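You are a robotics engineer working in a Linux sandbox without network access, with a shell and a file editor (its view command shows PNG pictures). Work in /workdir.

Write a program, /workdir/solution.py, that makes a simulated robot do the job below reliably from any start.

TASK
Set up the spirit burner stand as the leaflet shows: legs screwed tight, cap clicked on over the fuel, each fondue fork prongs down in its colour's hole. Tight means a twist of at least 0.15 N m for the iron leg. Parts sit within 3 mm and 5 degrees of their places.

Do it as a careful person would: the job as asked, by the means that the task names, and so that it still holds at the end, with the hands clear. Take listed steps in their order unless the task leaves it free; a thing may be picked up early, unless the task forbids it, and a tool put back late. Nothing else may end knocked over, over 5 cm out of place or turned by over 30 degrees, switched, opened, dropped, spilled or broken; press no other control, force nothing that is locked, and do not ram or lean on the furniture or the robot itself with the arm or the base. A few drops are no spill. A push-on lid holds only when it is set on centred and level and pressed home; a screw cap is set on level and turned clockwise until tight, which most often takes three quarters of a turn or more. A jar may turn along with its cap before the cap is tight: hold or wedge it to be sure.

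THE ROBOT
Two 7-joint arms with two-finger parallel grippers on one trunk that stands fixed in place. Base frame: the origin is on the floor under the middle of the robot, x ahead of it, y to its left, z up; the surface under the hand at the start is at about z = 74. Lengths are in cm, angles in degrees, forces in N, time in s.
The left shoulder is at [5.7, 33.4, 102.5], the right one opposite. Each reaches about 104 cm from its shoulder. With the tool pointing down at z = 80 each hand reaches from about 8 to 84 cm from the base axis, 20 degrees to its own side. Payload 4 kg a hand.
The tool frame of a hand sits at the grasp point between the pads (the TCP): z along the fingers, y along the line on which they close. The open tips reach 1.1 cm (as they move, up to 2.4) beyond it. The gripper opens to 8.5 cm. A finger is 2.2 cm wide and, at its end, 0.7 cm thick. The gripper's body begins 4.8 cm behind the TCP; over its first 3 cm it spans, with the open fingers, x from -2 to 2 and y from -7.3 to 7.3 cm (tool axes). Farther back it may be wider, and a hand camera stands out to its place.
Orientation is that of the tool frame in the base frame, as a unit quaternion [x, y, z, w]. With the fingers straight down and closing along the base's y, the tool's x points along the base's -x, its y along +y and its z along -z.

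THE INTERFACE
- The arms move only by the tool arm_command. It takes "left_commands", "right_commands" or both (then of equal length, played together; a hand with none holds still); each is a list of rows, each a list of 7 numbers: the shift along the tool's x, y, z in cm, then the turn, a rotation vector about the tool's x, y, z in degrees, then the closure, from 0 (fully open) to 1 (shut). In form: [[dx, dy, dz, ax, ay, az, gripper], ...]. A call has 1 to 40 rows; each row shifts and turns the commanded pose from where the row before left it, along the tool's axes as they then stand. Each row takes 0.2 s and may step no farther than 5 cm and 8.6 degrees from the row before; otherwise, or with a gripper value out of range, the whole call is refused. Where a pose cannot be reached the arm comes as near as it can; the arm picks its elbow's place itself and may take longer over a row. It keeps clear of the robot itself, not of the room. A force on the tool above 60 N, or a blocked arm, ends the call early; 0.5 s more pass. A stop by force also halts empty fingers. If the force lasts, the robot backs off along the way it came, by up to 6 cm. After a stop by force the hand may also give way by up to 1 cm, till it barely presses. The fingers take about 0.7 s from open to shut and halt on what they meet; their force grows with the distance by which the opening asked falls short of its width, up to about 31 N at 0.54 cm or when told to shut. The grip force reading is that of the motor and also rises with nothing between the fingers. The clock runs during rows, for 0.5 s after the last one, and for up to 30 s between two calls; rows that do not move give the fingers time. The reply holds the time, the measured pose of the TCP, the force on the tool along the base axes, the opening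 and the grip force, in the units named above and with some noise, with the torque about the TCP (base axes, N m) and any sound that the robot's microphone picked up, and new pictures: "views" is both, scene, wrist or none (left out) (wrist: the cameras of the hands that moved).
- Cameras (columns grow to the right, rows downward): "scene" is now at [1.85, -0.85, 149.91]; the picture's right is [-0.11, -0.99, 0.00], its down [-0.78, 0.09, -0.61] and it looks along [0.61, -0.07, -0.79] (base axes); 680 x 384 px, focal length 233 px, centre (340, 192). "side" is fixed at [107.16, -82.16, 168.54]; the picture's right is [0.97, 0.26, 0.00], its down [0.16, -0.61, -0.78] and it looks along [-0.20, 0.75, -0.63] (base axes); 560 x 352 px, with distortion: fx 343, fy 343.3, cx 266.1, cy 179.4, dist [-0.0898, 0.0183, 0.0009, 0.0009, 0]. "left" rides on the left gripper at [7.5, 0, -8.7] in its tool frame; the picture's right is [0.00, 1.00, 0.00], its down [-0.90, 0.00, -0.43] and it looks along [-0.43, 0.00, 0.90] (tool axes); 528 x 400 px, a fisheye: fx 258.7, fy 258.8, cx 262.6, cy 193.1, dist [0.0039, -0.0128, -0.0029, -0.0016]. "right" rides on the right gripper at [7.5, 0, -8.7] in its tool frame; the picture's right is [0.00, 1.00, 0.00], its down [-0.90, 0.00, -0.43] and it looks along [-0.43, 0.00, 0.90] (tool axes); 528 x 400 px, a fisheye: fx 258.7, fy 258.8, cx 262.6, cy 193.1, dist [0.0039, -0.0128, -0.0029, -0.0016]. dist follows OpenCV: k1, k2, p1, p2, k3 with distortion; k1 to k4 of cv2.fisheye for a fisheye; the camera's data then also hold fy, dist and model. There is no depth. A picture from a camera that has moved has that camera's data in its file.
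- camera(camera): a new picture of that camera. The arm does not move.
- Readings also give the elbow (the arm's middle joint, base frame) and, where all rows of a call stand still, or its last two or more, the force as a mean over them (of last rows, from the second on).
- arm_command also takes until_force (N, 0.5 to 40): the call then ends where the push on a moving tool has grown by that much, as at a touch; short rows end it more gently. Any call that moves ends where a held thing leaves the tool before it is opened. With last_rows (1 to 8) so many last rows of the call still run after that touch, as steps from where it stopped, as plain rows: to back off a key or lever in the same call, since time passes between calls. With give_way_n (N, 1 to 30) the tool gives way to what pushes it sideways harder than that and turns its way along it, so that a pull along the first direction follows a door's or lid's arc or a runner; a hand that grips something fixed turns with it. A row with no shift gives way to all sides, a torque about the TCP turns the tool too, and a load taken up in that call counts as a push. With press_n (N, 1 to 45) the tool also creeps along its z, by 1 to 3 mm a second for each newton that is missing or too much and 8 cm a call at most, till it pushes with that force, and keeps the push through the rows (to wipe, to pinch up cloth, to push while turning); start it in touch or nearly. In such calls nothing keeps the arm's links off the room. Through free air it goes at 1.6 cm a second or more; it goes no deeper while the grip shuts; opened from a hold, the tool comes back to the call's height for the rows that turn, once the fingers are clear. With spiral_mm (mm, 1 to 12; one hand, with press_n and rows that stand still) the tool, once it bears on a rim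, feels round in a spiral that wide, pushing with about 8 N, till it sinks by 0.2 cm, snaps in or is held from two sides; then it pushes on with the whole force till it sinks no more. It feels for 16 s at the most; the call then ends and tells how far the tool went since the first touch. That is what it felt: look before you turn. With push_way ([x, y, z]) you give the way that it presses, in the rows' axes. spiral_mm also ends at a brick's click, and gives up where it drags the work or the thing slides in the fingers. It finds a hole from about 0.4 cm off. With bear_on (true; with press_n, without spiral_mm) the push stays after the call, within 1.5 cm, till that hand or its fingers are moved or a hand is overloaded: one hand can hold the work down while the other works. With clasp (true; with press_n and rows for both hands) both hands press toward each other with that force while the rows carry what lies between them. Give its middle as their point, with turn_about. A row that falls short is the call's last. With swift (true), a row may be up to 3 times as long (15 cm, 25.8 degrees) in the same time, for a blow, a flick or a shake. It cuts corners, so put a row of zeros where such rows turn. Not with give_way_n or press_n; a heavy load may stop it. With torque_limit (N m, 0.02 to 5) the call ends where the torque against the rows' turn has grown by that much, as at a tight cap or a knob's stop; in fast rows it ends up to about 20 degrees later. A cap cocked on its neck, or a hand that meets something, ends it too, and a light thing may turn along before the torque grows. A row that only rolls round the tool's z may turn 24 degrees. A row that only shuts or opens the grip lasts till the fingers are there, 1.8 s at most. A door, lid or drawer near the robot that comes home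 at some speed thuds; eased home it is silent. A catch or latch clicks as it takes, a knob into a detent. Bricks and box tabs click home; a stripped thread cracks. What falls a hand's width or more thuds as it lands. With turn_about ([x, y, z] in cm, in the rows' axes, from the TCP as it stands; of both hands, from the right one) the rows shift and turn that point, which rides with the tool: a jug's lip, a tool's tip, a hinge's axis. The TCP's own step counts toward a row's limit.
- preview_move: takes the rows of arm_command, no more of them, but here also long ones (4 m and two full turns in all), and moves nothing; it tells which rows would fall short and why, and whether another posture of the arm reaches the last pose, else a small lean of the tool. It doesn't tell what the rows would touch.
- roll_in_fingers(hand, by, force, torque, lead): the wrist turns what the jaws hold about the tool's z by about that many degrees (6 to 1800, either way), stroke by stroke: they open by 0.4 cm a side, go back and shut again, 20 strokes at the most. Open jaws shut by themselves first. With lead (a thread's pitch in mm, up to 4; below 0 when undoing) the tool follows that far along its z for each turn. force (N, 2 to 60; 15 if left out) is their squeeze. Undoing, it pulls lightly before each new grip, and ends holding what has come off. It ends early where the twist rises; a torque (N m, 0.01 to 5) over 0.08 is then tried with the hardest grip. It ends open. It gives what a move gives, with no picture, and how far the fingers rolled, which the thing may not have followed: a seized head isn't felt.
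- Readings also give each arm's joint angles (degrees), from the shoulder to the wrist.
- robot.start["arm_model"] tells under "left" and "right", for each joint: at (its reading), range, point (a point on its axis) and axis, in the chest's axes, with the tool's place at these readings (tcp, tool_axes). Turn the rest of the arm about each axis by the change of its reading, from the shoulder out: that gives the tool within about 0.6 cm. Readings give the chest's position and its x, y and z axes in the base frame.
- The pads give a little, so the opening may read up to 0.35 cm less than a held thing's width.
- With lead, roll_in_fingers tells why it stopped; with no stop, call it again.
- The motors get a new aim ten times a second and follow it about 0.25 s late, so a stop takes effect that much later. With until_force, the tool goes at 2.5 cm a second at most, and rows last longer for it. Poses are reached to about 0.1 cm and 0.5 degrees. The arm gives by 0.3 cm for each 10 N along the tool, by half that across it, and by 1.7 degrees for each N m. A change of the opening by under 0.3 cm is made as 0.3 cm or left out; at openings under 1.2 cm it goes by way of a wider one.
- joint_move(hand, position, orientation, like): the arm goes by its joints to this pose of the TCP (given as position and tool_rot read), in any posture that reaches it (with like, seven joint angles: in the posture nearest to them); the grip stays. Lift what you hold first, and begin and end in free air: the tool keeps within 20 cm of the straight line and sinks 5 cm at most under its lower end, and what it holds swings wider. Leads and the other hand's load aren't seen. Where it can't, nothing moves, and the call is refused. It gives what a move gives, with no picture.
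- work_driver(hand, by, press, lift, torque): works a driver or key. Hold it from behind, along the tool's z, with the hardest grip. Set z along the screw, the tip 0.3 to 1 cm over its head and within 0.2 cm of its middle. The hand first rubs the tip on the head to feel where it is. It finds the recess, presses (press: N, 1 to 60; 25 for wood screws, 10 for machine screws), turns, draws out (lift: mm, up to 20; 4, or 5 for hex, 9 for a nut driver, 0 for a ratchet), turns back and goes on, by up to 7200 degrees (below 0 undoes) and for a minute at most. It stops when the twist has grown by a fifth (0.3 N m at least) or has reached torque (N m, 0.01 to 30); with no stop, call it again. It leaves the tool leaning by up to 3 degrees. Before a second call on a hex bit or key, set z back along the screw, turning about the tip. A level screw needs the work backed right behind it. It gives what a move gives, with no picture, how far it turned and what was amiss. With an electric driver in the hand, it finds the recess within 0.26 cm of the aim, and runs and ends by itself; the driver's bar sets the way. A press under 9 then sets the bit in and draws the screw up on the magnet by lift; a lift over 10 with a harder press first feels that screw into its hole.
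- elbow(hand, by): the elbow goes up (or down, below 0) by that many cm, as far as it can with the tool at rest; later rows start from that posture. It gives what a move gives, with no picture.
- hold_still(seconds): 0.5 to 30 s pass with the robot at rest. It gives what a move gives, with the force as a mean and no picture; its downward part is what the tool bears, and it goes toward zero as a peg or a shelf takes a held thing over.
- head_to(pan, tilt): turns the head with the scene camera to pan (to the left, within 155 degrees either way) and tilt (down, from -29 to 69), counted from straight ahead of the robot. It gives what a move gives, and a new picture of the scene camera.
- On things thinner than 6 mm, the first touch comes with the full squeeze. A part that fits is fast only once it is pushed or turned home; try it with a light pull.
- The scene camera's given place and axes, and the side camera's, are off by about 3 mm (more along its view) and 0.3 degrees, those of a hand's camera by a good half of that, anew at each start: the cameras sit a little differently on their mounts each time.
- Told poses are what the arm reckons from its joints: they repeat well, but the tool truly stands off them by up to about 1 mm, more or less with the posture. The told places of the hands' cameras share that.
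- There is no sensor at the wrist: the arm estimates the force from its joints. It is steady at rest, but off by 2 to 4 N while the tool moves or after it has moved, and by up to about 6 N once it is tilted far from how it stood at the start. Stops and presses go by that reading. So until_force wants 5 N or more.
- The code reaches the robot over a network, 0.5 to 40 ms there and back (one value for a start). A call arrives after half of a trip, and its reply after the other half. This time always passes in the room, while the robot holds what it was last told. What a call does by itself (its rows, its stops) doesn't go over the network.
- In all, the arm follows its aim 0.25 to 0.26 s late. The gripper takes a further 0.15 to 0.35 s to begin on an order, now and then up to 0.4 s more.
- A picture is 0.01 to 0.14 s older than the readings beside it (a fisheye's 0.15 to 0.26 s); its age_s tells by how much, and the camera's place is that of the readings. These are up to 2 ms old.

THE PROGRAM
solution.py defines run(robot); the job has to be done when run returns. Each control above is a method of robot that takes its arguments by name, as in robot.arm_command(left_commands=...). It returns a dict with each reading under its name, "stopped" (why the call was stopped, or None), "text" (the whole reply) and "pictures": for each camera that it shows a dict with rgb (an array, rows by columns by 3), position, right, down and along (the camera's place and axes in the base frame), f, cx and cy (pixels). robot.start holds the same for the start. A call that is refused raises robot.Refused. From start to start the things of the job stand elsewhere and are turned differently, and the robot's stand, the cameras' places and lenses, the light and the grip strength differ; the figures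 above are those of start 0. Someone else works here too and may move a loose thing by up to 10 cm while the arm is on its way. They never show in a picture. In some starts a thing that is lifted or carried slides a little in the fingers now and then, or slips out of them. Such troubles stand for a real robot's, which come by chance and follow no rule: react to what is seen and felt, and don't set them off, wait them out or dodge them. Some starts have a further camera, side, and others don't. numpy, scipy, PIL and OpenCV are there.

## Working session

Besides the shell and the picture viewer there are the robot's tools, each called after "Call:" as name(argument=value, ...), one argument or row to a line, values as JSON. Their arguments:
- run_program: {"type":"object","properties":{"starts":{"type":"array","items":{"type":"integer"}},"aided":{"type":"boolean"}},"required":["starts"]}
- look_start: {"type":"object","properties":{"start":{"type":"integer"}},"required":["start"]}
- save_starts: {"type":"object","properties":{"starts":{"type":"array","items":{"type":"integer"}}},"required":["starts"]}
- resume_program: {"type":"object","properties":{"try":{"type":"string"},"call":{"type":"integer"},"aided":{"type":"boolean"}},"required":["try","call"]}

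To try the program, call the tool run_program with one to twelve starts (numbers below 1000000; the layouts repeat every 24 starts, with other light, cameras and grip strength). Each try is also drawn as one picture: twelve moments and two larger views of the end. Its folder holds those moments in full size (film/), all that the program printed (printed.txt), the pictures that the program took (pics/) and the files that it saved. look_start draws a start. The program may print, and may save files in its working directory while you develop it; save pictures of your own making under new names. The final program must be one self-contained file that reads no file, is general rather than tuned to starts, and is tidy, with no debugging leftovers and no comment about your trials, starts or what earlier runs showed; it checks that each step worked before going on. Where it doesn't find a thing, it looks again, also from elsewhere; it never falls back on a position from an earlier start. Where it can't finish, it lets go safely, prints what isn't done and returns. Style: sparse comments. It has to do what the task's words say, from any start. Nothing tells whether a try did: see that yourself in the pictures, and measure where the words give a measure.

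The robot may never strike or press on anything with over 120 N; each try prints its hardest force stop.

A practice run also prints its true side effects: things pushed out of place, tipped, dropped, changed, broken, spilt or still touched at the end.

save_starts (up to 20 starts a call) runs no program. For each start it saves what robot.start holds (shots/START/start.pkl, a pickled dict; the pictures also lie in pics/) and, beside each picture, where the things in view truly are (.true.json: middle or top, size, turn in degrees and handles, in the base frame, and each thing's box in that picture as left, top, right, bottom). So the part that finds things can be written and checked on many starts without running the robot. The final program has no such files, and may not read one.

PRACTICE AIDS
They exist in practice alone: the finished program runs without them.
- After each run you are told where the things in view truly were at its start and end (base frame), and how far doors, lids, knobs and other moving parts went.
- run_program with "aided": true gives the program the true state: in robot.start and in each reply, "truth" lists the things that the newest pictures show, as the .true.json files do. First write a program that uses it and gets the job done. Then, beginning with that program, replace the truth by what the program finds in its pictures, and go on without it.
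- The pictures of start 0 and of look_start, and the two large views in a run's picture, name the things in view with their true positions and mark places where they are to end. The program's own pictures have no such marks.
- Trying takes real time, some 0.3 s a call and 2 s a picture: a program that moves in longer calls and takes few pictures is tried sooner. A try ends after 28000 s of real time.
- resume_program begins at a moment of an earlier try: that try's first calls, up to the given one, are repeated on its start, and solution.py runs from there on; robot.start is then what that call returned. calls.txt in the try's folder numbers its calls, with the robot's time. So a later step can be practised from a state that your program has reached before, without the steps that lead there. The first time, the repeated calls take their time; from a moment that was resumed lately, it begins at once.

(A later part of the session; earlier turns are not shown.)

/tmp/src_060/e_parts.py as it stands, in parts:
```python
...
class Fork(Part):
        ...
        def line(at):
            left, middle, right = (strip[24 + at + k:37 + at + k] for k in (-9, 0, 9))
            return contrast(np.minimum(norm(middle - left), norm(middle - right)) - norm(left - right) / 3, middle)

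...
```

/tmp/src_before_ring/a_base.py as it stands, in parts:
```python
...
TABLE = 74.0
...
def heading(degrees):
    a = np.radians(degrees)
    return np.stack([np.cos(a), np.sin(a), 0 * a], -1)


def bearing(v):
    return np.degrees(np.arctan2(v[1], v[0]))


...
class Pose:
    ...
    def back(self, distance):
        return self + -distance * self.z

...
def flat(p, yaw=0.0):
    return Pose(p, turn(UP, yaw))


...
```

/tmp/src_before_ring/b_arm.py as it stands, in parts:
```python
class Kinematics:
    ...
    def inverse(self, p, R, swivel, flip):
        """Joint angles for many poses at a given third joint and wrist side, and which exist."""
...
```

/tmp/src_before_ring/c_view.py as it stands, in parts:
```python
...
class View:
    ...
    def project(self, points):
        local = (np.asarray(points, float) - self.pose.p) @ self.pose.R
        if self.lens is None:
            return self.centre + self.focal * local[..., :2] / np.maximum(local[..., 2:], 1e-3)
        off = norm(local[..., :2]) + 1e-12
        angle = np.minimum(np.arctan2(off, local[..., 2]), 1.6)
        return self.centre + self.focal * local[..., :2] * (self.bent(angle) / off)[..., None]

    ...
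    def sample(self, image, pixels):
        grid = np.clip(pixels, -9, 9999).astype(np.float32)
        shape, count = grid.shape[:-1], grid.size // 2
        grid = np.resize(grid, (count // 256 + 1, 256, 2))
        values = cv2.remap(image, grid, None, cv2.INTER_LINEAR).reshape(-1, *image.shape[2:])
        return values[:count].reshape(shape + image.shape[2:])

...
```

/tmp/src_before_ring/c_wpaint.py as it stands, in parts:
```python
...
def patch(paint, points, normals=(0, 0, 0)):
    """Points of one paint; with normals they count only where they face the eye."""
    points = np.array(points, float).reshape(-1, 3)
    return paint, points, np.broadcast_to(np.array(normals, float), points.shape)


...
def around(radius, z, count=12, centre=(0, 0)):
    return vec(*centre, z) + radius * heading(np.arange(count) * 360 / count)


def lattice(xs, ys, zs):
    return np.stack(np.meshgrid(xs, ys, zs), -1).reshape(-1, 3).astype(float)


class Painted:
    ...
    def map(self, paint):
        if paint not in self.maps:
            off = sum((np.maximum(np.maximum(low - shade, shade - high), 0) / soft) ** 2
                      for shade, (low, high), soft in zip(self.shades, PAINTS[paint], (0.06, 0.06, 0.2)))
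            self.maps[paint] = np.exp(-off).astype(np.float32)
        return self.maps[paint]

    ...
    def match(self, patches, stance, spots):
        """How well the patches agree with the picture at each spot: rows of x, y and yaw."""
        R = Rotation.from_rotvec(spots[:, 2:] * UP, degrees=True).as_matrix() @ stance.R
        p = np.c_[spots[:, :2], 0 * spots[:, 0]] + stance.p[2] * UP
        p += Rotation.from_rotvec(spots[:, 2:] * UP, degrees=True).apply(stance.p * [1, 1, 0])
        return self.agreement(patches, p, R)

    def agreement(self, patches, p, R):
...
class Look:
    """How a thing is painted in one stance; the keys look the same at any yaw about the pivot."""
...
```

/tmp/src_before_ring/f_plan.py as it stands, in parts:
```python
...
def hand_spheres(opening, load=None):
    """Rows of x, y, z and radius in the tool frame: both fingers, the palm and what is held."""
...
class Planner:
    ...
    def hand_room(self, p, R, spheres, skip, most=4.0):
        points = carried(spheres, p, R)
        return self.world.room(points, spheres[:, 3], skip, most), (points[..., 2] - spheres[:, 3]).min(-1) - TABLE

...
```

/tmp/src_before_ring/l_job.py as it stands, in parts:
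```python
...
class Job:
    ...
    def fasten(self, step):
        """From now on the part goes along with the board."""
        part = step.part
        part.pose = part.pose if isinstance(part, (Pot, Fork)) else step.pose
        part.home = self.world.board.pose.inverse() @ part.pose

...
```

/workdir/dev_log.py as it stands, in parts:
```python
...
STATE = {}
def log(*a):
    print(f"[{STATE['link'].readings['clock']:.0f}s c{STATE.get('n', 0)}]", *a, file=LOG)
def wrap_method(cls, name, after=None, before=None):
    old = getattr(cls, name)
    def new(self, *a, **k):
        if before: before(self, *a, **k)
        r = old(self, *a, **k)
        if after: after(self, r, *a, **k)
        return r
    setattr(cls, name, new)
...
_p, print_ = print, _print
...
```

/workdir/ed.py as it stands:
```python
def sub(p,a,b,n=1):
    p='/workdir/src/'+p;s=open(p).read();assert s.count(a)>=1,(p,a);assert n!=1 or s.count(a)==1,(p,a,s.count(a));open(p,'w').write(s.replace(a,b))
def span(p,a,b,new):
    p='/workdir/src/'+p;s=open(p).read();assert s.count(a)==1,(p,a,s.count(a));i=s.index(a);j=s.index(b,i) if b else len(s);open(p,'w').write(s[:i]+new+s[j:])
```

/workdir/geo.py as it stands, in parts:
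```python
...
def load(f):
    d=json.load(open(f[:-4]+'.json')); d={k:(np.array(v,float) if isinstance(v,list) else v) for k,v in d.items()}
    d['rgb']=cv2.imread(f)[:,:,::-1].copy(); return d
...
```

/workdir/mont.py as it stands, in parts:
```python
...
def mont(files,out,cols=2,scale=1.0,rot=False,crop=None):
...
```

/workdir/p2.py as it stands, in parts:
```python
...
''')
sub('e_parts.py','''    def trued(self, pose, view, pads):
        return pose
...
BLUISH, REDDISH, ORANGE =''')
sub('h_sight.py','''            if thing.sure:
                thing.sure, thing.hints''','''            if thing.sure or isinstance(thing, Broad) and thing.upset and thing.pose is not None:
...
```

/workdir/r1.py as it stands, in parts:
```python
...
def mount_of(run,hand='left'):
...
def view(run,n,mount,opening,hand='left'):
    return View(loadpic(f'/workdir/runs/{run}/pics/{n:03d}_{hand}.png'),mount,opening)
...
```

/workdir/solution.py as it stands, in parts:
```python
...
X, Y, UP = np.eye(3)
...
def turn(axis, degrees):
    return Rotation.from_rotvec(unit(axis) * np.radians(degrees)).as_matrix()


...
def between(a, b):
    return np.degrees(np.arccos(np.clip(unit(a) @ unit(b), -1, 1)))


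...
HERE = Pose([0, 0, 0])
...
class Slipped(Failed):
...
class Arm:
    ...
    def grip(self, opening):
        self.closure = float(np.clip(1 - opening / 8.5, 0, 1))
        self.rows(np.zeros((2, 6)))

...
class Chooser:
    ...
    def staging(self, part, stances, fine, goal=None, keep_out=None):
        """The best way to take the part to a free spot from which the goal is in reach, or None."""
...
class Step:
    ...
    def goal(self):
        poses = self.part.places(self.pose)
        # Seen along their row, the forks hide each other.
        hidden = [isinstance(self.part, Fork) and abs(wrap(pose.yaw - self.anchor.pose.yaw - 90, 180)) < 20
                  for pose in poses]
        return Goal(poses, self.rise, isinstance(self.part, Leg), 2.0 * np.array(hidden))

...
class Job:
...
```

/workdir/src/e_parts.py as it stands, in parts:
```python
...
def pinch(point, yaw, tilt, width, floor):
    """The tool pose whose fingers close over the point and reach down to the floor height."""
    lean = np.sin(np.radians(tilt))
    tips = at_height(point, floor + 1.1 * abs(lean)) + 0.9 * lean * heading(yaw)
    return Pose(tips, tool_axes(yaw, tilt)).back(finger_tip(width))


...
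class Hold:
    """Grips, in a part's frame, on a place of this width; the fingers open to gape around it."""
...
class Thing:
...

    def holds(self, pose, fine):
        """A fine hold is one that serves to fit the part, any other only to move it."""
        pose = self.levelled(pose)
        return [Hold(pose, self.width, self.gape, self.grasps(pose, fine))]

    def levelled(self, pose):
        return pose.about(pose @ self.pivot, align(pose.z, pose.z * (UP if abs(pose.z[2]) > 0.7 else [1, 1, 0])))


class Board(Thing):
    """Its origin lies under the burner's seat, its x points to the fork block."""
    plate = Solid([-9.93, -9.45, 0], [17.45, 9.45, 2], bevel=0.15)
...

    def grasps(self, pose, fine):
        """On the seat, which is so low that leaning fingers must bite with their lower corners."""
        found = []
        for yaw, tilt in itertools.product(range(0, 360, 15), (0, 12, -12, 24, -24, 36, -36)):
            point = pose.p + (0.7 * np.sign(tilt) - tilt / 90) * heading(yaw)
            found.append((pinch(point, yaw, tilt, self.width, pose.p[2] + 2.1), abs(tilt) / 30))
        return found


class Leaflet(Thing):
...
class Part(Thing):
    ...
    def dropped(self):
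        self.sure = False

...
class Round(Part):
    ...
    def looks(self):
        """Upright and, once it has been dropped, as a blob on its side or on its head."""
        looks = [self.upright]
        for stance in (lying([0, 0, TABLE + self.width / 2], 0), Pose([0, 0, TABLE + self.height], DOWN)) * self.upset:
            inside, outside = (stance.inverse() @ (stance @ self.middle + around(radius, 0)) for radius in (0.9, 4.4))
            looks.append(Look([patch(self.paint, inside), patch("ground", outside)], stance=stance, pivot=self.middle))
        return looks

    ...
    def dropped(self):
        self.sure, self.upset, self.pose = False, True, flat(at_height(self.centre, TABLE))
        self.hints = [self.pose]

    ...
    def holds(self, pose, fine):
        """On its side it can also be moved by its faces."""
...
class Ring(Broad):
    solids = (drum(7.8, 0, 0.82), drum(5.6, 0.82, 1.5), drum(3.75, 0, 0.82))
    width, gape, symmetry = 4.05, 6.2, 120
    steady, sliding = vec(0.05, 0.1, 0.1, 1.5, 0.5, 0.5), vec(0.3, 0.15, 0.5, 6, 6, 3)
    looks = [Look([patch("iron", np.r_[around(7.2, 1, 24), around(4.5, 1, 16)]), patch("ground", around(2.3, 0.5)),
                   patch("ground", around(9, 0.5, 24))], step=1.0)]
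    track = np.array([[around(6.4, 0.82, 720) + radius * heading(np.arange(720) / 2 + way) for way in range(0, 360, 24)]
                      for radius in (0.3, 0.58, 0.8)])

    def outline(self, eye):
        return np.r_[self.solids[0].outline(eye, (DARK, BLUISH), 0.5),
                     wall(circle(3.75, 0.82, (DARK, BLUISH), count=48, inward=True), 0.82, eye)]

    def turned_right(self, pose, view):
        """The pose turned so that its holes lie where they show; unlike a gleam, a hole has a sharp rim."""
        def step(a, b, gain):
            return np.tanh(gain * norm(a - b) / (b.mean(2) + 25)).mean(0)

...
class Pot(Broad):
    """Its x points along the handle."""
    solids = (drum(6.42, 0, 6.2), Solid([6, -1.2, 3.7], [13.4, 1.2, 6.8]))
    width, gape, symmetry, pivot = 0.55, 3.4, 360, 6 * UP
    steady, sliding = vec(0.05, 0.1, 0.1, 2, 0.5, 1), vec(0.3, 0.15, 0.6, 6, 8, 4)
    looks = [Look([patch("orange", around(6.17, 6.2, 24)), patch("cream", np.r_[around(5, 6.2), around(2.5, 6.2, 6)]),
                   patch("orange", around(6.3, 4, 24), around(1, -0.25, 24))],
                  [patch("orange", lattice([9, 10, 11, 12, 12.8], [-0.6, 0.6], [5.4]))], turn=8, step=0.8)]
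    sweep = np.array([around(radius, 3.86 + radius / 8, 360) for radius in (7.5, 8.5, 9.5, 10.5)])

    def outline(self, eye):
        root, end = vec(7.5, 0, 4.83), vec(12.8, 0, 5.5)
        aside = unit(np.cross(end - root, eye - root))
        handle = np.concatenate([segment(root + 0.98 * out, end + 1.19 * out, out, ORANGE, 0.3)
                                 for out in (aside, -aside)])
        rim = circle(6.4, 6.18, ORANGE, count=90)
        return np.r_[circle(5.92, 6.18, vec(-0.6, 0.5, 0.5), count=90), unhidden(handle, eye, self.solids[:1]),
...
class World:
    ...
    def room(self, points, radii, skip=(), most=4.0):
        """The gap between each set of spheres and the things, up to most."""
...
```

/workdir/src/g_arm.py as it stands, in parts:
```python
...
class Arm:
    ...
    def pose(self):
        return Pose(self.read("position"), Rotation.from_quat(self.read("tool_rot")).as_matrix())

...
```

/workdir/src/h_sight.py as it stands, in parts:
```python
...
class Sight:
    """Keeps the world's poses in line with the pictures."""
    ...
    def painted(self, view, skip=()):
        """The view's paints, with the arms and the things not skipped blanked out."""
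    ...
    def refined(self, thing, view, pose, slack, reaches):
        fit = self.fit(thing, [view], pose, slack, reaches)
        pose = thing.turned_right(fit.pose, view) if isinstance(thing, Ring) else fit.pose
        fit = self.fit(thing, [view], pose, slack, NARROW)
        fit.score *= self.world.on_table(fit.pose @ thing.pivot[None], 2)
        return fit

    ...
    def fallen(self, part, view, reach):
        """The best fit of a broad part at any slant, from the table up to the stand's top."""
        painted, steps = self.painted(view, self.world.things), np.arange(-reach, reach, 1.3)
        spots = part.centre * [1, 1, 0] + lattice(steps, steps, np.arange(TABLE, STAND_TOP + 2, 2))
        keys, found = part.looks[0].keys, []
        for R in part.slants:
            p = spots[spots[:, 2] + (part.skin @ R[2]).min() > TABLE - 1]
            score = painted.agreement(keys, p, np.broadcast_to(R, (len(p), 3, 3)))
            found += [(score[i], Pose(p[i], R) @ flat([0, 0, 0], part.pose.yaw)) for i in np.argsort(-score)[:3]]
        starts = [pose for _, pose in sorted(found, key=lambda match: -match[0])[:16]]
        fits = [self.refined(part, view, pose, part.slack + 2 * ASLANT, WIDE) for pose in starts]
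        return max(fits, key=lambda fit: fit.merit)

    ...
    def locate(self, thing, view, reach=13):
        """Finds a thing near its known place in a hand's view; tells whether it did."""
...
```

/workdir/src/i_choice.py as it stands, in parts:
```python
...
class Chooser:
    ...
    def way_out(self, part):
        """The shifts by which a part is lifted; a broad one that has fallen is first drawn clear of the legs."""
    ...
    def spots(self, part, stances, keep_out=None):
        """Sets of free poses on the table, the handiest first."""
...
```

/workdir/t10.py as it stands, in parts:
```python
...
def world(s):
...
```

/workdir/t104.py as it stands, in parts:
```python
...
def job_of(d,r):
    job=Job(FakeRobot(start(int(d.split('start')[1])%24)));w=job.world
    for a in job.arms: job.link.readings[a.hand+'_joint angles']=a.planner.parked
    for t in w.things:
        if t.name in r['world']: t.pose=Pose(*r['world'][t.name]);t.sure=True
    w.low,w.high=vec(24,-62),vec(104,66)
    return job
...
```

View /workdir/v/a.png

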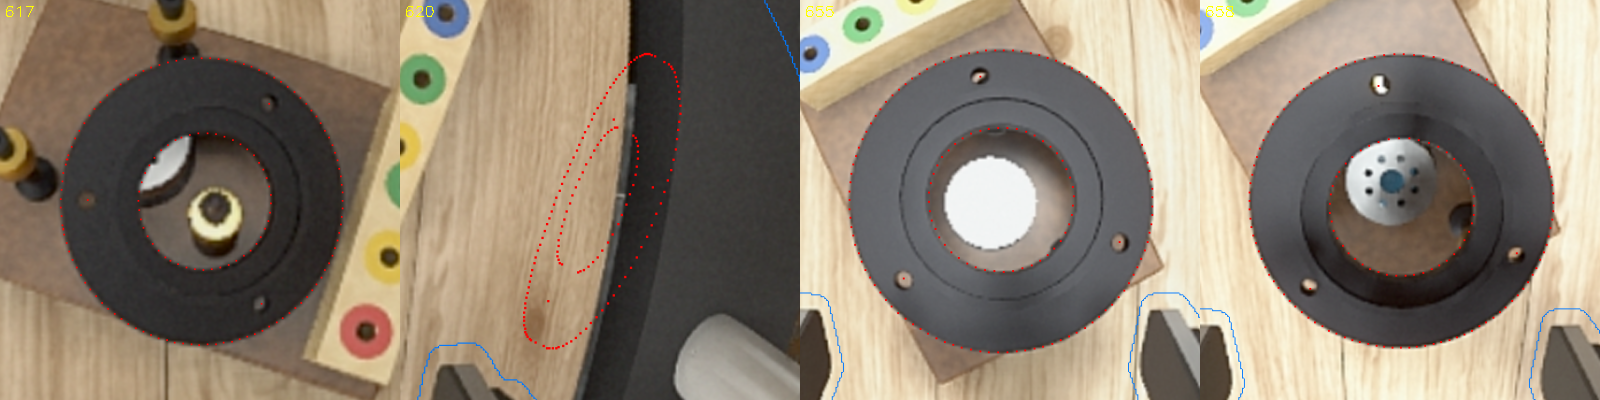

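```bash
cd /workdir && cat > r8.py <<'EOF'
from t104 import *
import r1
run='067_start251';m,f,k=r1.mount_of(run);job=job_of(run,dict(world=pickle.load(open('/tmp/w251.pkl','rb'))));w=job.world;s=Sight(w)
v=r1.view(run,617,m,8.5);w.ring.dropped();s.locate(w.ring,v);true=w.ring.pose
ims=[]
for n in (617,620):
    v=r1.view(run,n,m,8.5);P=s.painted(v,w.things)
    print([round(P.agreement([k],true.p[None],true.R[None])[0],2) for k in w.ring.looks[0].keys],[np.percentile(v.sample(P.shades[2],v.project(true@k[1])),[10,50,90]) for k in w.ring.looks[0].keys])
    ims.append(cv2.cvtColor((np.clip(P.shades[2]/2.5+.9,0,1)*255).astype(np.uint8),cv2.COLOR_GRAY2BGR));ims.append(cv2.cvtColor((P.map('iron')*255).astype(np.uint8),cv2.COLOR_GRAY2BGR))
mont(ims,'v/a.png',4,.75)
EOF
python r8.py
```

```text
[np.float64(1.0), np.float64(0.25), np.float64(0.81)] [array([-1.437, -1.335, -1.151]), array([-1.334, -0.727, -0.51 ]), array([-0.706, -0.467, -0.094])]
[np.float64(1.0), np.float64(0.16), np.float64(0.75)] [array([-1.719, -1.477, -1.255]), array([-1.611, -0.769, -0.579]), array([-0.952, -0.486, -0.223])]
```

View /workdir/v/a.png

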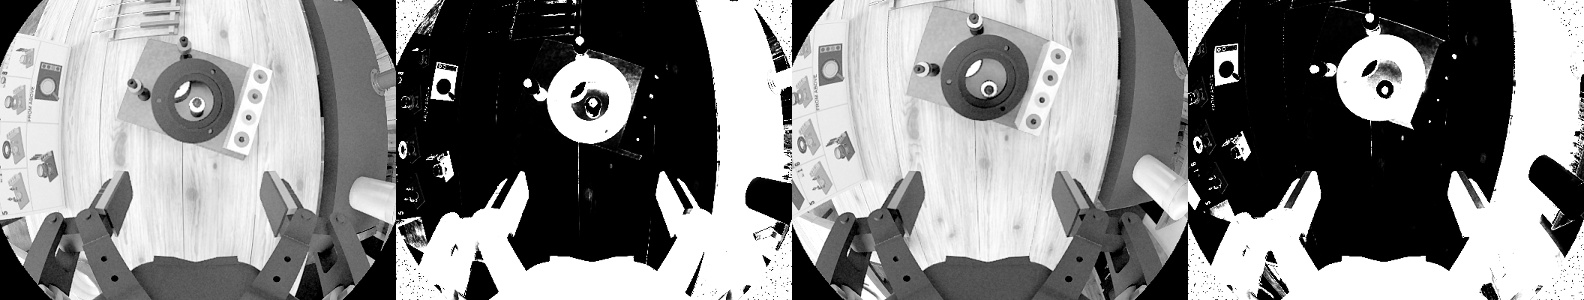

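```bash
cd /workdir && cat > p3.py <<'EOF'
from ed import *
span('e_parts.py','''    looks = [Look([patch("iron", np.r_[around(7.2''','''    track = np''','''    traits = [patch("iron", np.r_[around(7.2, 1, 24), around(4.5, 1, 16)]), patch("ground", around(9, 0.5, 24))]
    looks = [Look([*traits, patch("ground", around(2.3, 0.5))], step=1.0)]
''')
span('e_parts.py','''    looks = [Look([patch("orange", around(6.17''','''    sweep = np''','''    traits = [patch("orange", around(6.17, 6.2, 24)), patch("cream", np.r_[around(5, 6.2), around(2.5, 6.2, 6)]),
              patch("orange", around(6.3, 4, 24), around(1, -0.25, 24))]
    looks = [Look(traits, [patch("orange", lattice([9, 10, 11, 12, 12.8], [-0.6, 0.6], [5.4]))], turn=8, step=0.8)]
''')
span('h_sight.py','''        keys, found = part.looks[0].keys, []''','''        fits = [self.refined(part, view, pose, part.slack + 2''','''        found = []
        for R in part.slants:
            p = spots[spots[:, 2] + (part.skin @ R[2]).min() > TABLE - 1]
            score = painted.agreement(part.traits, p, np.broadcast_to(R, (len(p), 3, 3)))
            found.append((score.max(), Pose(p[np.argmax(score)], R) @ flat([0, 0, 0], part.pose.yaw)))
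        starts = [pose for _, pose in sorted(found, key=lambda match: -match[0])[:20]]
''')
EOF
python p3.py; python r7.py
```

```text
board 0.661498708010336 [55.523  8.108 74.   ] 161.38740807555587
617 True 0.97 157 [51.681 11.489 79.035] tilt 19.0 31 2.1s
620 True 0.99 158 [51.627 11.592 79.004] tilt 19.4 30 2.6s
[[ 0.283  0.283  0.5  ]
 [ 0.566  0.566  1.   ]
 [ 0.566  0.566 11.695]] 0.05570308799999957
None
left 0 0 120
right 0 0 120
board 0.5459317585301837 [50.109 10.313 74.   ] -62.431507454621645
655 True 0.97 154 [49.565 10.448 86.18 ] tilt 0.6 -50 2.4s
658 True 0.96 154 [49.514 10.497 86.14 ] tilt 0.8 -49 2.4s
[[0.  0.  0.5]
 [0.  0.  1. ]
 [0.  0.  4. ]] 0.04106118400000014
(np.float64(2.2014665358008036), 'left', 1)
left 120 120 120
right 88 88 120
```

```bash
cd /workdir && cat > r9.py <<'EOF'
from t104 import *
run='067_start251';job=job_of(run,dict(world=pickle.load(open('/tmp/w251.pkl','rb'))));w=job.world
for st in job.steps[:6]: job.fasten(st)
ring=w.ring;ring.upset=True;pose=ring.pose;B=w.board.pose.inverse()
print('ring in board',B@pose.p,B.R@pose.z,'lowest',(pose@ring.skin)[:,2].min(),'gap',w.room((pose@ring.skin)[None],0.,[ring]))
pl=job.arms[0].planner;lift=job.chooser.way_out(ring)
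for gape,floor in ((6.2,.12),(5.2,.12),(5.2,.35)):
    print(gape,floor)
    for way in range(0,360,20):
        row=[]
        for tilt in (-36,-24,-12,0,12,24,36):
            g=pinch(5.78*heading(way),way+90,tilt,4.05,floor);t=pose@g
            a=min(pl.hand_room(x.p[None],x.R[None],hand_spheres(gape),[ring])[0][0] for x in (t,t.back(3),t.back(8)))
            b=min(pl.hand_room((t.p+s)[None],t.R[None],hand_spheres(4.05),[ring])[0][0] for s in lift)
            row.append(f'{a:5.2f}/{b:5.2f}')
        if max(float(r.split('/')[0]) for r in row)>-.1: print(round(bearing(B.R@pose.R@heading(way))),*row)
EOF
python r9.py
```

```text
ring in board [ 4.596 -1.934  4.294] [ 0.301 -0.14   0.943] lowest 75.70512596424616 gap [-0.295]
6.2 0.12
49  0.36/ 0.64  0.02/ 0.07 -0.51/-0.31 -0.67/-0.37 -0.79/-0.26 -1.15/-0.73 -1.72/-1.35
68  0.41/ 0.56 -0.31/-0.02 -0.76/-0.43 -0.70/-0.48 -0.48/-0.11 -0.01/ 0.15 -0.63/-0.15
87  0.10/ 0.53 -0.65/-0.07 -1.06/-0.51 -0.80/-0.61 -0.38/-0.22  0.13/ 0.24 -0.48/-0.17
106 -0.74/-0.07 -0.94/-0.17 -1.39/-0.55 -0.95/-0.72 -0.32/-0.35  0.09/ 0.26 -1.50/-1.08
148 -0.42/ 0.37 -1.07/-0.31 -1.95/-0.82 -1.36/-0.80 -0.48/-0.53  0.19/ 0.02 -0.26/ 0.38
169 -0.52/ 0.22 -0.95/-0.24 -1.82/-0.83 -1.59/-0.95 -0.80/-0.57 -0.13/-0.05 -0.07/ 0.39
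-170 -0.44/ 0.13 -0.93/-0.12 -1.53/-0.74 -1.82/-1.01 -1.08/-0.74 -0.47/-0.09 -0.06/ 0.28
-150 -0.50/ 0.10 -0.79/-0.22 -1.23/-0.61 -1.96/-0.97 -1.22/-0.83 -0.76/-0.24  0.03/ 0.49
5.2 0.12
-131 -0.27/ 0.16 -0.77/-0.26 -1.02/-0.45 -1.80/-0.86 -1.49/-0.81 -0.65/-0.31  0.00/ 0.38
49  0.65/ 0.64  0.20/ 0.07 -0.22/-0.31 -0.57/-0.37 -0.67/-0.26 -1.16/-0.73 -1.80/-1.35
68  0.48/ 0.56  0.07/-0.02 -0.27/-0.43 -0.54/-0.48 -0.31/-0.11  0.15/ 0.15 -0.63/-0.15
87  0.28/ 0.53 -0.25/-0.07 -0.54/-0.51 -0.53/-0.61 -0.25/-0.22  0.25/ 0.24 -0.48/-0.17
106 -0.57/-0.07 -0.57/-0.17 -0.85/-0.55 -0.56/-0.72 -0.22/-0.35  0.19/ 0.26 -1.50/-1.08
-150 -0.38/ 0.10 -0.91/-0.22 -1.30/-0.61 -1.89/-0.97 -1.23/-0.83 -0.42/-0.24  0.20/ 0.49
5.2 0.35
-131 -0.19/ 0.23 -0.64/-0.11 -0.96/-0.42 -1.78/-0.87 -1.57/-0.85 -0.73/-0.35 -0.07/ 0.32
-74 -0.49/-0.11 -0.04/ 0.08 -0.61/-0.30 -0.93/-0.53 -1.20/-0.36 -0.84/-0.04 -0.35/ 0.28
49  0.58/ 0.62  0.32/ 0.09 -0.06/-0.28 -0.42/-0.34 -0.45/-0.04 -0.94/-0.51 -1.59/-1.13
68  0.57/ 0.54  0.03/ 0.01 -0.28/-0.38 -0.37/-0.46 -0.18/-0.07  0.22/ 0.32 -0.48/ 0.03
87  0.27/ 0.51 -0.32/-0.02 -0.57/-0.44 -0.37/-0.59 -0.11/-0.19  0.33/ 0.40 -0.27/ 0.03
106 -0.36/ 0.13 -0.64/-0.21 -0.90/-0.54 -0.57/-0.67 -0.07/-0.32  0.27/ 0.28 -1.27/-0.85
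148 -0.27/ 0.33 -0.98/-0.35 -1.53/-0.84 -1.13/-0.86 -0.33/-0.45  0.04/ 0.05  0.03/ 0.60
169 -0.43/ 0.34 -0.89/-0.27 -1.65/-0.87 -1.45/-1.02 -0.63/-0.60  0.07/-0.01  0.06/ 0.58
-170 -0.45/ 0.23 -0.69/-0.12 -1.52/-0.77 -1.76/-1.07 -0.96/-0.76 -0.26/-0.12  0.01/ 0.50
-150 -0.30/ 0.19 -0.73/-0.05 -1.25/-0.60 -1.95/-1.01 -1.30/-0.86 -0.49/-0.28  0.12/ 0.43
```

```bash
cd /workdir && cat > p4.py <<'EOF'
from ed import *
sub('e_parts.py','''    def grasps(self, pose, fine):
        """Across the flat, with one of the holes under the camera."""''','''    def holds(self, pose, fine):
        """Where it has fallen on the stand, barely open fingers may still find room somewhere round it."""
        if fine or not self.upset:
            return super().holds(pose, fine)
        grasps = [(pinch(5.78 * heading(way), way + side, tilt, self.width, floor), 1 + 3 * floor + abs(tilt) / 30)
                  for way in range(0, 360, 10) for side in (90, -90)
                  for tilt in range(-36, 37, 12) for floor in (0.12, 0.32)]
        return [*super().holds(pose, fine), Hold(HERE, self.width, 5.2, grasps)]

    def grasps(self, pose, fine):
        """Across the flat, with one of the holes under the camera."""''')
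EOF
python p4.py; cat >> r7.py <<'EOF'
run='067_start251';job=job_of(run,dict(world=pickle.load(open('/tmp/w251.pkl','rb'))));w=job.world
for st in job.steps[:6]: job.fasten(st)
w.ring.upset=True;t=time.process_time()
p=job.chooser.staging(w.ring,w.ring.stood,False,job.steps[6].goal());print(p and (p.cost,p.arm.hand,len(p.way),p.goal.p,p.grip.p,between(p.grip.z,-UP)),time.process_time()-t)
EOF
python r7.py | tail -1
cat > dev_drop.py <<'EOF'


DROPS = {"pot ring": 5, "caquelon": 3}
class Abort(BaseException): pass
_insert = Job.insert
def insert(self, arm, step):
    part = step.part
    if DROPS.get(part.name, 0) > 0:
        DROPS[part.name] -= 1
        rng = STATE.setdefault("rng", np.random.default_rng(int(abs(self.world.board.pose.p[0]) * 1000)))
        most = 12 if part.name == "pot ring" else (2.5, 4, 7)[2 - DROPS[part.name]]
        off = rng.uniform(0, most) * heading(rng.uniform(0, 360)) + rng.uniform(-2, 4) * UP
        arm.line(Pose(arm.pose.p + off, turn(UP, rng.uniform(-15, 15)) @ arm.pose.R))
        load = arm.load; STATE["dropped"] = self.link.readings["clock"]; STATE["watch"] = [part.name]
        log("DROP", part.name, self.world.board.pose.inverse() @ part.pose.p)
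        arm.load = None; arm.grip(load.hold.width + 0.8); arm.line(arm.pose + 1.5 * UP); arm.load = load
        arm.closure = 1 - load.hold.width * 0.2 / 8.5; part.pose = arm.pose @ load.in_tool; arm.load = None; part.dropped()
        raise Slipped("dropped on purpose")
    return _insert(self, arm, step)
Job.insert = insert
def _guard(self, control, **k):
    if self.readings["clock"] > STATE.get("dropped", 1e9) + 520: raise Abort()
wrap_method(Link, "call", None, _guard)
_run = run
def run(robot):
    try: _run(robot)
    except Abort: _p("ABORTED")
EOF
./mk.sh 8; cat dev_drop.py >> solution.py
```

```text
(np.float64(8.652142019297843), 'right', 3, array([ 58., -15.,  74.]), array([-5.78 , -0.769,  2.553]), np.float64(36.0)) 4.467389570999998
```

Call:
run_program(
  starts=[1152,1155,1157,1160,1163,1166,1169,1172],
  aided=true,
)

```text
start 1152: the program ran to its end; ended at 1729 s after 962 calls; force stops 0; side effects: none; picture: runs/068_start1152/film.png
truly, at the start (base frame, cm): fondue board middle [65.8, 8.7, 77.5], turned -96.0 degrees; burner cup middle [77.0, -15.5, 75.2], turned -16.0 degrees; fuel tin middle [90.0, -22.5, 75.4], turned 110.0 degrees; pot ring middle [46.1, 37.5, 74.7], turned -126.0 degrees; small caquelon middle [80.3, 46.0, 77.4], turned -80.0 degrees; red dipping fork middle [58.4, -13.8, 76.1], turned -99.0 degrees; yellow dipping fork middle [57.7, -17.9, 76.1], turned -99.0 degrees; green dipping fork middle [57.0, -22.1, 76.1], turned -99.0 degrees; blue dipping fork middle [56.4, -26.2, 76.1], turned -99.0 degrees; iron leg middle [39.8, 18.7, 75.3], turned 48.0 degrees; iron leg middle [51.1, 5.3, 75.3], turned -99.0 degrees; iron leg middle [83.4, 14.3, 75.3], turned 69.0 degrees; burner cap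 middle [71.7, -33.8, 75.1], turned 92.0 degrees; fork rest middle [55.4, -19.7, 75.0], turned -99.0 degrees
truly, at the end (base frame, cm): fondue board middle [64.8, 10.2, 77.5], turned -96.0 degrees; burner cup middle [65.2, 13.9, 77.2], turned 10.0 degrees; fuel tin middle [65.0, 14.0, 77.8], turned 154.0 degrees; pot ring middle [65.2, 13.9, 85.3], turned 144.0 degrees; small caquelon middle [62.8, 16.4, 88.9], turned 134.0 degrees; red dipping fork middle [58.4, -13.8, 76.1], turned -99.0 degrees; yellow dipping fork middle [57.7, -17.9, 76.1], turned -99.0 degrees; green dipping fork middle [57.0, -22.1, 76.1], turned -99.0 degrees; blue dipping fork middle [56.4, -26.2, 76.1], turned -99.0 degrees; iron leg middle [71.6, 13.3, 80.7], turned 76.0 degrees; iron leg middle [62.6, 19.8, 80.7], turned -133.0 degrees; iron leg middle [61.5, 8.8, 80.7], turned 104.0 degrees; burner cap middle [65.2, 13.9, 78.5], turned 71.0 degrees
1136 s: dropped on purpose
1186 s: dropped on purpose
1238 s: dropped on purpose
1290 s: dropped on purpose
1351 s: dropped on purpose
1478 s: dropped on purpose
1552 s: dropped on purpose
1626 s: dropped on purpose
end 1729 s, cpu 68 s, calls 962

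start 1155: the program ran to its end; ended at 1497 s after 830 calls; force stops 0; side effects: none; picture: runs/068_start1155/film.png
truly, at the start (base frame, cm): fondue board middle [56.3, 2.9, 77.5], turned 8.0 degrees; burner cup middle [78.4, -37.2, 75.2], turned 92.0 degrees; fuel tin middle [79.6, -16.5, 75.4], turned 102.0 degrees; pot ring middle [58.3, 41.0, 74.7], turned -94.0 degrees; small caquelon middle [81.6, 40.7, 77.4], turned -45.0 degrees; red dipping fork middle [53.4, -14.6, 76.1], turned -81.0 degrees; yellow dipping fork middle [54.0, -18.8, 76.1], turned -81.0 degrees; green dipping fork middle [54.7, -22.9, 76.1], turned -81.0 degrees; blue dipping fork middle [55.4, -27.1, 76.1], turned -81.0 degrees; iron leg middle [45.1, 19.1, 75.3], turned 104.0 degrees; iron leg middle [38.7, 22.7, 75.3], turned -70.0 degrees; iron leg middle [57.3, 21.3, 75.3], turned 48.0 degrees; burner cap middle [58.7, -43.9, 75.1], turned -179.0 degrees; fork rest middle [52.4, -21.2, 75.0], turned -81.0 degrees
truly, at the end (base frame, cm): fondue board middle [56.2, 2.6, 77.5], turned 9.0 degrees; burner cup middle [52.6, 2.0, 77.2], turned -177.0 degrees; fuel tin middle [52.5, 1.9, 77.8], turned -169.0 degrees; pot ring middle [52.6, 2.0, 85.3], turned 8.0 degrees; small caquelon middle [50.7, -0.9, 88.9], turned -121.0 degrees; red dipping fork middle [53.4, -14.6, 76.1], turned -81.0 degrees; yellow dipping fork middle [54.0, -18.8, 76.1], turned -81.0 degrees; green dipping fork middle [54.7, -22.9, 76.1], turned -81.0 degrees; blue dipping fork middle [55.4, -27.1, 76.1], turned -81.0 degrees; iron leg middle [58.5, -0.3, 80.7], turned 160.0 degrees; iron leg middle [51.6, 8.3, 80.7], turned 44.0 degrees; iron leg middle [47.5, -2.0,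 80.7], turned 76.0 degrees; burner cap middle [52.6, 2.0, 78.5], turned -140.0 degrees
947 s: dropped on purpose
1000 s: dropped on purpose
1059 s: dropped on purpose
1124 s: dropped on purpose
1182 s: dropped on purpose
1267 s: the caquelon has moved
1307 s: dropped on purpose
1369 s: dropped on purpose
1414 s: dropped on purpose
end 1497 s, cpu 62 s, calls 830

start 1157: the program ran to its end; ended at 1786 s after 1051 calls; force stops 0; side effects: none; picture: runs/068_start1157/film.png
truly, at the start (base frame, cm): fondue board middle [70.9, -5.9, 77.5], turned -89.0 degrees; burner cup middle [66.7, 36.8, 75.2], turned -133.0 degrees; fuel tin middle [79.5, 28.2, 75.4], turned -79.0 degrees; pot ring middle [78.7, -38.4, 74.7], turned -8.0 degrees; small caquelon middle [43.7, -42.2, 77.4], turned -139.0 degrees; red dipping fork middle [60.7, 13.1, 76.1], turned 92.0 degrees; yellow dipping fork middle [60.5, 17.3, 76.1], turned 92.0 degrees; green dipping fork middle [60.4, 21.5, 76.1], turned 92.0 degrees; blue dipping fork middle [60.2, 25.7, 76.1], turned 92.0 degrees; iron leg middle [85.9, 10.8, 75.3], turned 60.0 degrees; iron leg middle [52.5, 1.5, 75.3], turned 107.0 degrees; iron leg middle [54.0, -13.4, 75.3], turned -127.0 degrees; burner cap middle [52.7, 35.0, 75.1], turned -125.0 degrees; leaflet middle [36.1, -4.5, 87.3], turned 90.0 degrees; fork rest middle [62.4, 19.4, 75.0], turned 92.0 degrees
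truly, at the end (base frame, cm): fondue board middle [61.9, -6.9, 77.5], turned -77.0 degrees; burner cup middle [61.1, -3.3, 77.2], turned -166.0 degrees; fuel tin middle [61.2, -3.2, 77.8], turned -125.0 degrees; pot ring middle [61.0, -3.2, 85.3], turned 163.0 degrees; small caquelon middle [57.8, -1.7, 88.9], turned 153.0 degrees; red dipping fork middle [62.2, 19.1, 76.1], turned 86.0 degrees; yellow dipping fork middle [61.5, 21.1, 76.1], turned 91.0 degrees; green dipping fork middle [60.7, 22.8, 76.1], turned 88.0 degrees; blue dipping fork middle [60.4, 26.1, 76.1], turned 95.0 degrees; iron leg middle [59.1, -9.4, 80.7], turned 57.0 degrees; iron leg middle [67.3, -1.8, 80.7], turned 19.0 degrees; iron leg middle [56.7, 1.5, 80.7], turned -72.0 degrees; burner cap middle [61.1, -3.3, 78.5], turned -157.0 degrees
1177 s: dropped on purpose
1286 s: dropped on purpose
1366 s: dropped on purpose
1428 s: dropped on purpose
1489 s: dropped on purpose
1617 s: dropped on purpose
1664 s: dropped on purpose
1715 s: dropped on purpose
end 1786 s, cpu 78 s, calls 1051

start 1160: the program ran to its end; ended at 1641 s after 930 calls; force stops 0; side effects: none; picture: runs/068_start1160/film.png
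truly, at the start (base frame, cm): fondue board middle [49.3, 4.7, 77.5], turned -2.0 degrees; burner cup middle [72.5, 7.6, 75.2], turned -149.0 degrees; fuel tin middle [75.3, -11.7, 75.4], turned 151.0 degrees; pot ring middle [48.9, 36.1, 74.7], turned 78.0 degrees; small caquelon middle [79.9, 48.9, 77.4], turned 63.0 degrees; red dipping fork middle [55.7, -15.1, 76.1], turned -83.0 degrees; yellow dipping fork middle [56.2, -19.3, 76.1], turned -83.0 degrees; green dipping fork middle [56.7, -23.4, 76.1], turned -83.0 degrees; blue dipping fork middle [57.2, -27.6, 76.1], turned -83.0 degrees; iron leg middle [73.6, 25.7, 75.3], turned 108.0 degrees; iron leg middle [39.7, 20.4, 75.3], turned 154.0 degrees; iron leg middle [74.1, 15.9, 75.3], turned -7.0 degrees; burner cap middle [78.2, -31.2, 75.1], turned -49.0 degrees; fork rest middle [54.5, -21.6, 75.0], turned -83.0 degrees
truly, at the end (base frame, cm): fondue board middle [49.2, 4.6, 77.5], turned -2.0 degrees; burner cup middle [45.4, 4.7, 77.2], turned 179.0 degrees; fuel tin middle [45.2, 4.7, 77.8], turned 166.0 degrees; pot ring middle [45.4, 4.7, 84.8], turned 58.0 degrees; small caquelon middle [43.0, 2.1, 88.9], turned -133.0 degrees; red dipping fork middle [55.7, -15.1, 76.1], turned -83.0 degrees; yellow dipping fork middle [56.2, -19.3, 76.1], turned -83.0 degrees; green dipping fork middle [56.7, -23.4, 76.1], turned -83.0 degrees; blue dipping fork middle [57.2, -27.6, 76.1], turned -83.0 degrees; iron leg middle [50.9, 1.3, 80.7], turned 58.0 degrees; iron leg middle [39.8, 1.8, 80.7], turned 150.0 degrees; iron leg middle [45.7, 11.1, 80.7], turned 85.0 degrees; burner cap middle [45.4, 4.7, 78.5], turned 71.0 degrees
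165 s: the fuel tin has moved
1045 s: dropped on purpose
1095 s: dropped on purpose
1109 s: no way is found to bring the pot ring to its place
1177 s: dropped on purpose
1222 s: dropped on purpose
1277 s: dropped on purpose
1392 s: dropped on purpose
1449 s: dropped on purpose
1510 s: dropped on purpose
1553 s: the caquelon has moved
end 1641 s, cpu 76 s, calls 930

start 1163: the program ran to its end; ended at 1594 s after 920 calls; force stops 0; side effects: none; picture: runs/068_start1163/film.png
truly, at the start (base frame, cm): fondue board middle [52.0, 9.5, 77.5], turned 162.0 degrees; burner cup middle [84.1, -13.0, 75.2], turned -133.0 degrees; fuel tin middle [49.1, -28.7, 75.4], turned -110.0 degrees; pot ring middle [47.5, 41.4, 74.7], turned -53.0 degrees; small caquelon middle [80.3, 59.3, 77.4], turned 114.0 degrees; red dipping fork middle [66.2, -7.6, 76.1], turned -90.0 degrees; yellow dipping fork middle [66.1, -11.8, 76.1], turned -90.0 degrees; green dipping fork middle [66.1, -16.0, 76.1], turned -90.0 degrees; blue dipping fork middle [66.1, -20.2, 76.1], turned -90.0 degrees; iron leg middle [66.3, 40.7, 75.3], turned 81.0 degrees; iron leg middle [76.4, 24.2, 75.3], turned -157.0 degrees; iron leg middle [82.8, 40.9, 75.3], turned 155.0 degrees; burner cap middle [68.0, -33.1, 75.1], turned -137.0 degrees; fork rest middle [64.1, -13.8, 75.0], turned -90.0 degrees
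truly, at the end (base frame, cm): fondue board middle [52.0, 9.5, 77.5], turned 162.0 degrees; burner cup middle [55.6, 8.5, 77.2], turned -137.0 degrees; fuel tin middle [55.6, 8.6, 77.8], turned -82.0 degrees; pot ring middle [55.5, 8.3, 85.3], turned 162.0 degrees; small caquelon middle [58.6, 10.4, 88.9], turned 32.0 degrees; red dipping fork middle [66.2, -9.0, 76.1], turned -97.0 degrees; yellow dipping fork middle [66.2, -11.8, 76.1], turned -91.0 degrees; green dipping fork middle [66.1, -16.0, 76.1], turned -91.0 degrees; blue dipping fork middle [66.1, -20.2, 76.1], turned -91.0 degrees; iron leg middle [53.6, 2.3, 80.7], turned 86.0 degrees; iron leg middle [51.3, 13.1, 80.7], turned 73.0 degrees; iron leg middle [61.8, 9.7, 80.7], turned 89.0 degrees; burner cap middle [55.6, 8.5, 78.5], turned -94.0 degrees
1010 s: dropped on purpose
1063 s: dropped on purpose
1164 s: dropped on purpose
1218 s: dropped on purpose
1278 s: dropped on purpose
1396 s: dropped on purpose
1455 s: dropped on purpose
1511 s: dropped on purpose
end 1594 s, cpu 68 s, calls 920

start 1166: the program ran to its end; ended at 1495 s after 843 calls; force stops 0; side effects: none; picture: runs/068_start1166/film.png
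truly, at the start (base frame, cm): fondue board middle [52.4, 1.9, 77.5], turned -82.0 degrees; burner cup middle [74.9, -7.6, 75.2], turned -117.0 degrees; fuel tin middle [71.6, -20.1, 75.4], turned -73.0 degrees; pot ring middle [47.4, 36.9, 74.7], turned -154.0 degrees; small caquelon middle [83.0, 41.2, 77.4], turned -87.0 degrees; red dipping fork middle [55.6, -18.4, 76.1], turned -99.0 degrees; yellow dipping fork middle [55.0, -22.6, 76.1], turned -99.0 degrees; green dipping fork middle [54.3, -26.7, 76.1], turned -99.0 degrees; blue dipping fork middle [53.7, -30.9, 76.1], turned -99.0 degrees; iron leg middle [39.2, 21.9, 75.3], turned -29.0 degrees; iron leg middle [67.9, 13.9, 75.3], turned -102.0 degrees; iron leg middle [70.5, 3.4, 75.3], turned 25.0 degrees; burner cap middle [79.6, -33.4, 75.1], turned -138.0 degrees; fork rest middle [52.7, -24.3, 75.0], turned -99.0 degrees
truly, at the end (base frame, cm): fondue board middle [52.2, 2.0, 77.5], turned -82.0 degrees; burner cup middle [51.6, 5.8, 77.2], turned -44.0 degrees; fuel tin middle [51.6, 5.8, 77.8], turned -44.0 degrees; pot ring middle [51.7, 5.7, 85.3], turned 158.0 degrees; small caquelon middle [48.6, 7.5, 88.9], turned 148.0 degrees; red dipping fork middle [55.6, -18.4, 76.1], turned -99.0 degrees; yellow dipping fork middle [55.0, -22.6, 76.1], turned -99.0 degrees; green dipping fork middle [54.3, -26.7, 76.1], turned -99.0 degrees; blue dipping fork middle [53.7, -30.9, 76.1], turned -99.0 degrees; iron leg middle [47.8, 10.8, 80.7], turned 60.0 degrees; iron leg middle [58.0, 6.6, 80.7], turned -88.0 degrees; iron leg middle [49.3, -0.2, 80.7], turned 60.0 degrees; burner cap middle [51.6, 5.8, 78.5], turned -39.0 degrees
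1012 s: dropped on purpose
1068 s: dropped on purpose
1119 s: dropped on purpose
1179 s: dropped on purpose
1227 s: dropped on purpose
1333 s: dropped on purpose
1378 s: dropped on purpose
1424 s: dropped on purpose
end 1495 s, cpu 58 s, calls 843

start 1169: the program ran to its end; ended at 1724 s after 963 calls; force stops 0; side effects: none; picture: runs/068_start1169/film.png
truly, at the start (base frame, cm): fondue board middle [64.5, -9.2, 77.5], turned 90.0 degrees; burner cup middle [52.2, 36.8, 75.2], turned -118.0 degrees; fuel tin middle [70.1, 33.5, 75.4], turned 107.0 degrees; pot ring middle [65.3, -33.2, 74.7], turned -177.0 degrees; small caquelon middle [48.9, -40.1, 77.4], turned -90.0 degrees; red dipping fork middle [69.0, 12.9, 76.1], turned 87.0 degrees; yellow dipping fork middle [69.2, 17.1, 76.1], turned 87.0 degrees; green dipping fork middle [69.4, 21.3, 76.1], turned 87.0 degrees; blue dipping fork middle [69.6, 25.5, 76.1], turned 87.0 degrees; iron leg middle [81.3, 3.4, 75.3], turned 74.0 degrees; iron leg middle [83.3, -26.5, 75.3], turned -59.0 degrees; iron leg middle [50.0, -12.6, 75.3], turned 78.0 degrees; burner cap middle [29.6, 22.8, 75.1], turned -19.0 degrees; leaflet middle [35.7, -3.9, 87.3], turned 87.0 degrees; fork rest middle [71.3, 19.1, 75.0], turned 87.0 degrees
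truly, at the end (base frame, cm): fondue board middle [64.4, -9.3, 77.5], turned 90.0 degrees; burner cup middle [64.4, -13.0, 77.2], turned 98.0 degrees; fuel tin middle [64.4, -12.9, 77.8], turned 121.0 degrees; pot ring middle [64.4, -13.0, 85.3], turned -30.0 degrees; small caquelon middle [67.1, -15.5, 88.9], turned -41.0 degrees; red dipping fork middle [69.0, 12.9, 76.1], turned 87.0 degrees; yellow dipping fork middle [69.2, 17.1, 76.1], turned 87.0 degrees; green dipping fork middle [69.4, 21.3, 76.1], turned 87.0 degrees; blue dipping fork middle [69.6, 25.5, 76.1], turned 87.0 degrees; iron leg middle [67.6, -18.6, 80.7], turned -21.0 degrees; iron leg middle [67.6, -7.6, 80.7], turned 39.0 degrees; iron leg middle [58.0, -13.0, 80.7], turned 104.0 degrees; burner cap middle [64.4, -13.0, 78.5], turned -39.0 degrees
1127 s: dropped on purpose
1196 s: dropped on purpose
1252 s: dropped on purpose
1314 s: dropped on purpose
1417 s: dropped on purpose
1527 s: dropped on purpose
1580 s: dropped on purpose
1639 s: dropped on purpose
end 1724 s, cpu 68 s, calls 963

start 1172: the program ran to its end; ended at 1559 s after 848 calls; force stops 0; side effects: none; picture: runs/068_start1172/film.png
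truly, at the start (base frame, cm): fondue board middle [53.6, -7.4, 77.5], turned -41.0 degrees; burner cup middle [73.7, -49.6, 75.2], turned -74.0 degrees; fuel tin middle [71.9, -42.0, 75.4], turned 114.0 degrees; pot ring middle [61.5, 35.0, 74.7], turned -112.0 degrees; small caquelon middle [85.5, 29.9, 77.4], turned 86.0 degrees; red dipping fork middle [55.1, -29.1, 76.1], turned -89.0 degrees; yellow dipping fork middle [55.1, -33.3, 76.1], turned -89.0 degrees; green dipping fork middle [55.2, -37.5, 76.1], turned -89.0 degrees; blue dipping fork middle [55.2, -41.7, 76.1], turned -89.0 degrees; iron leg middle [56.6, 17.3, 75.3], turned 142.0 degrees; iron leg middle [42.7, 20.1, 75.3], turned 105.0 degrees; iron leg middle [69.6, 19.7, 75.3], turned 162.0 degrees; burner cap middle [75.9, -31.6, 75.1], turned -129.0 degrees; fork rest middle [53.2, -35.4, 75.0], turned -89.0 degrees
truly, at the end (base frame, cm): fondue board middle [53.6, -7.1, 77.5], turned -42.0 degrees; burner cup middle [50.7, -4.7, 77.2], turned -29.0 degrees; fuel tin middle [50.7, -4.6, 77.8], turned 145.0 degrees; pot ring middle [50.8, -4.7, 85.3], turned -162.0 degrees; small caquelon middle [47.4, -5.2, 88.9], turned -172.0 degrees; red dipping fork middle [55.1, -29.1, 76.1], turned -89.0 degrees; yellow dipping fork middle [55.1, -33.3, 76.1], turned -89.0 degrees; green dipping fork middle [55.2, -37.5, 76.1], turned -89.0 degrees; blue dipping fork middle [55.2, -41.7, 76.1], turned -89.0 degrees; iron leg middle [44.5, -3.3, 80.7], turned 82.0 degrees; iron leg middle [55.1, 0.1, 80.7], turned 160.0 degrees; iron leg middle [52.8, -10.7, 80.7], turned 83.0 degrees; burner cap middle [50.7, -4.7, 78.5], turned -103.0 degrees; fork rest middle [53.2, -35.4, 75.0], turned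 -89.0 degrees
279 s: the leg 1 has moved
991 s: dropped on purpose
1056 s: dropped on purpose
1110 s: dropped on purpose
1177 s: dropped on purpose
1238 s: dropped on purpose
1374 s: dropped on purpose
1426 s: dropped on purpose
1490 s: dropped on purpose
end 1559 s, cpu 61 s, calls 848
```

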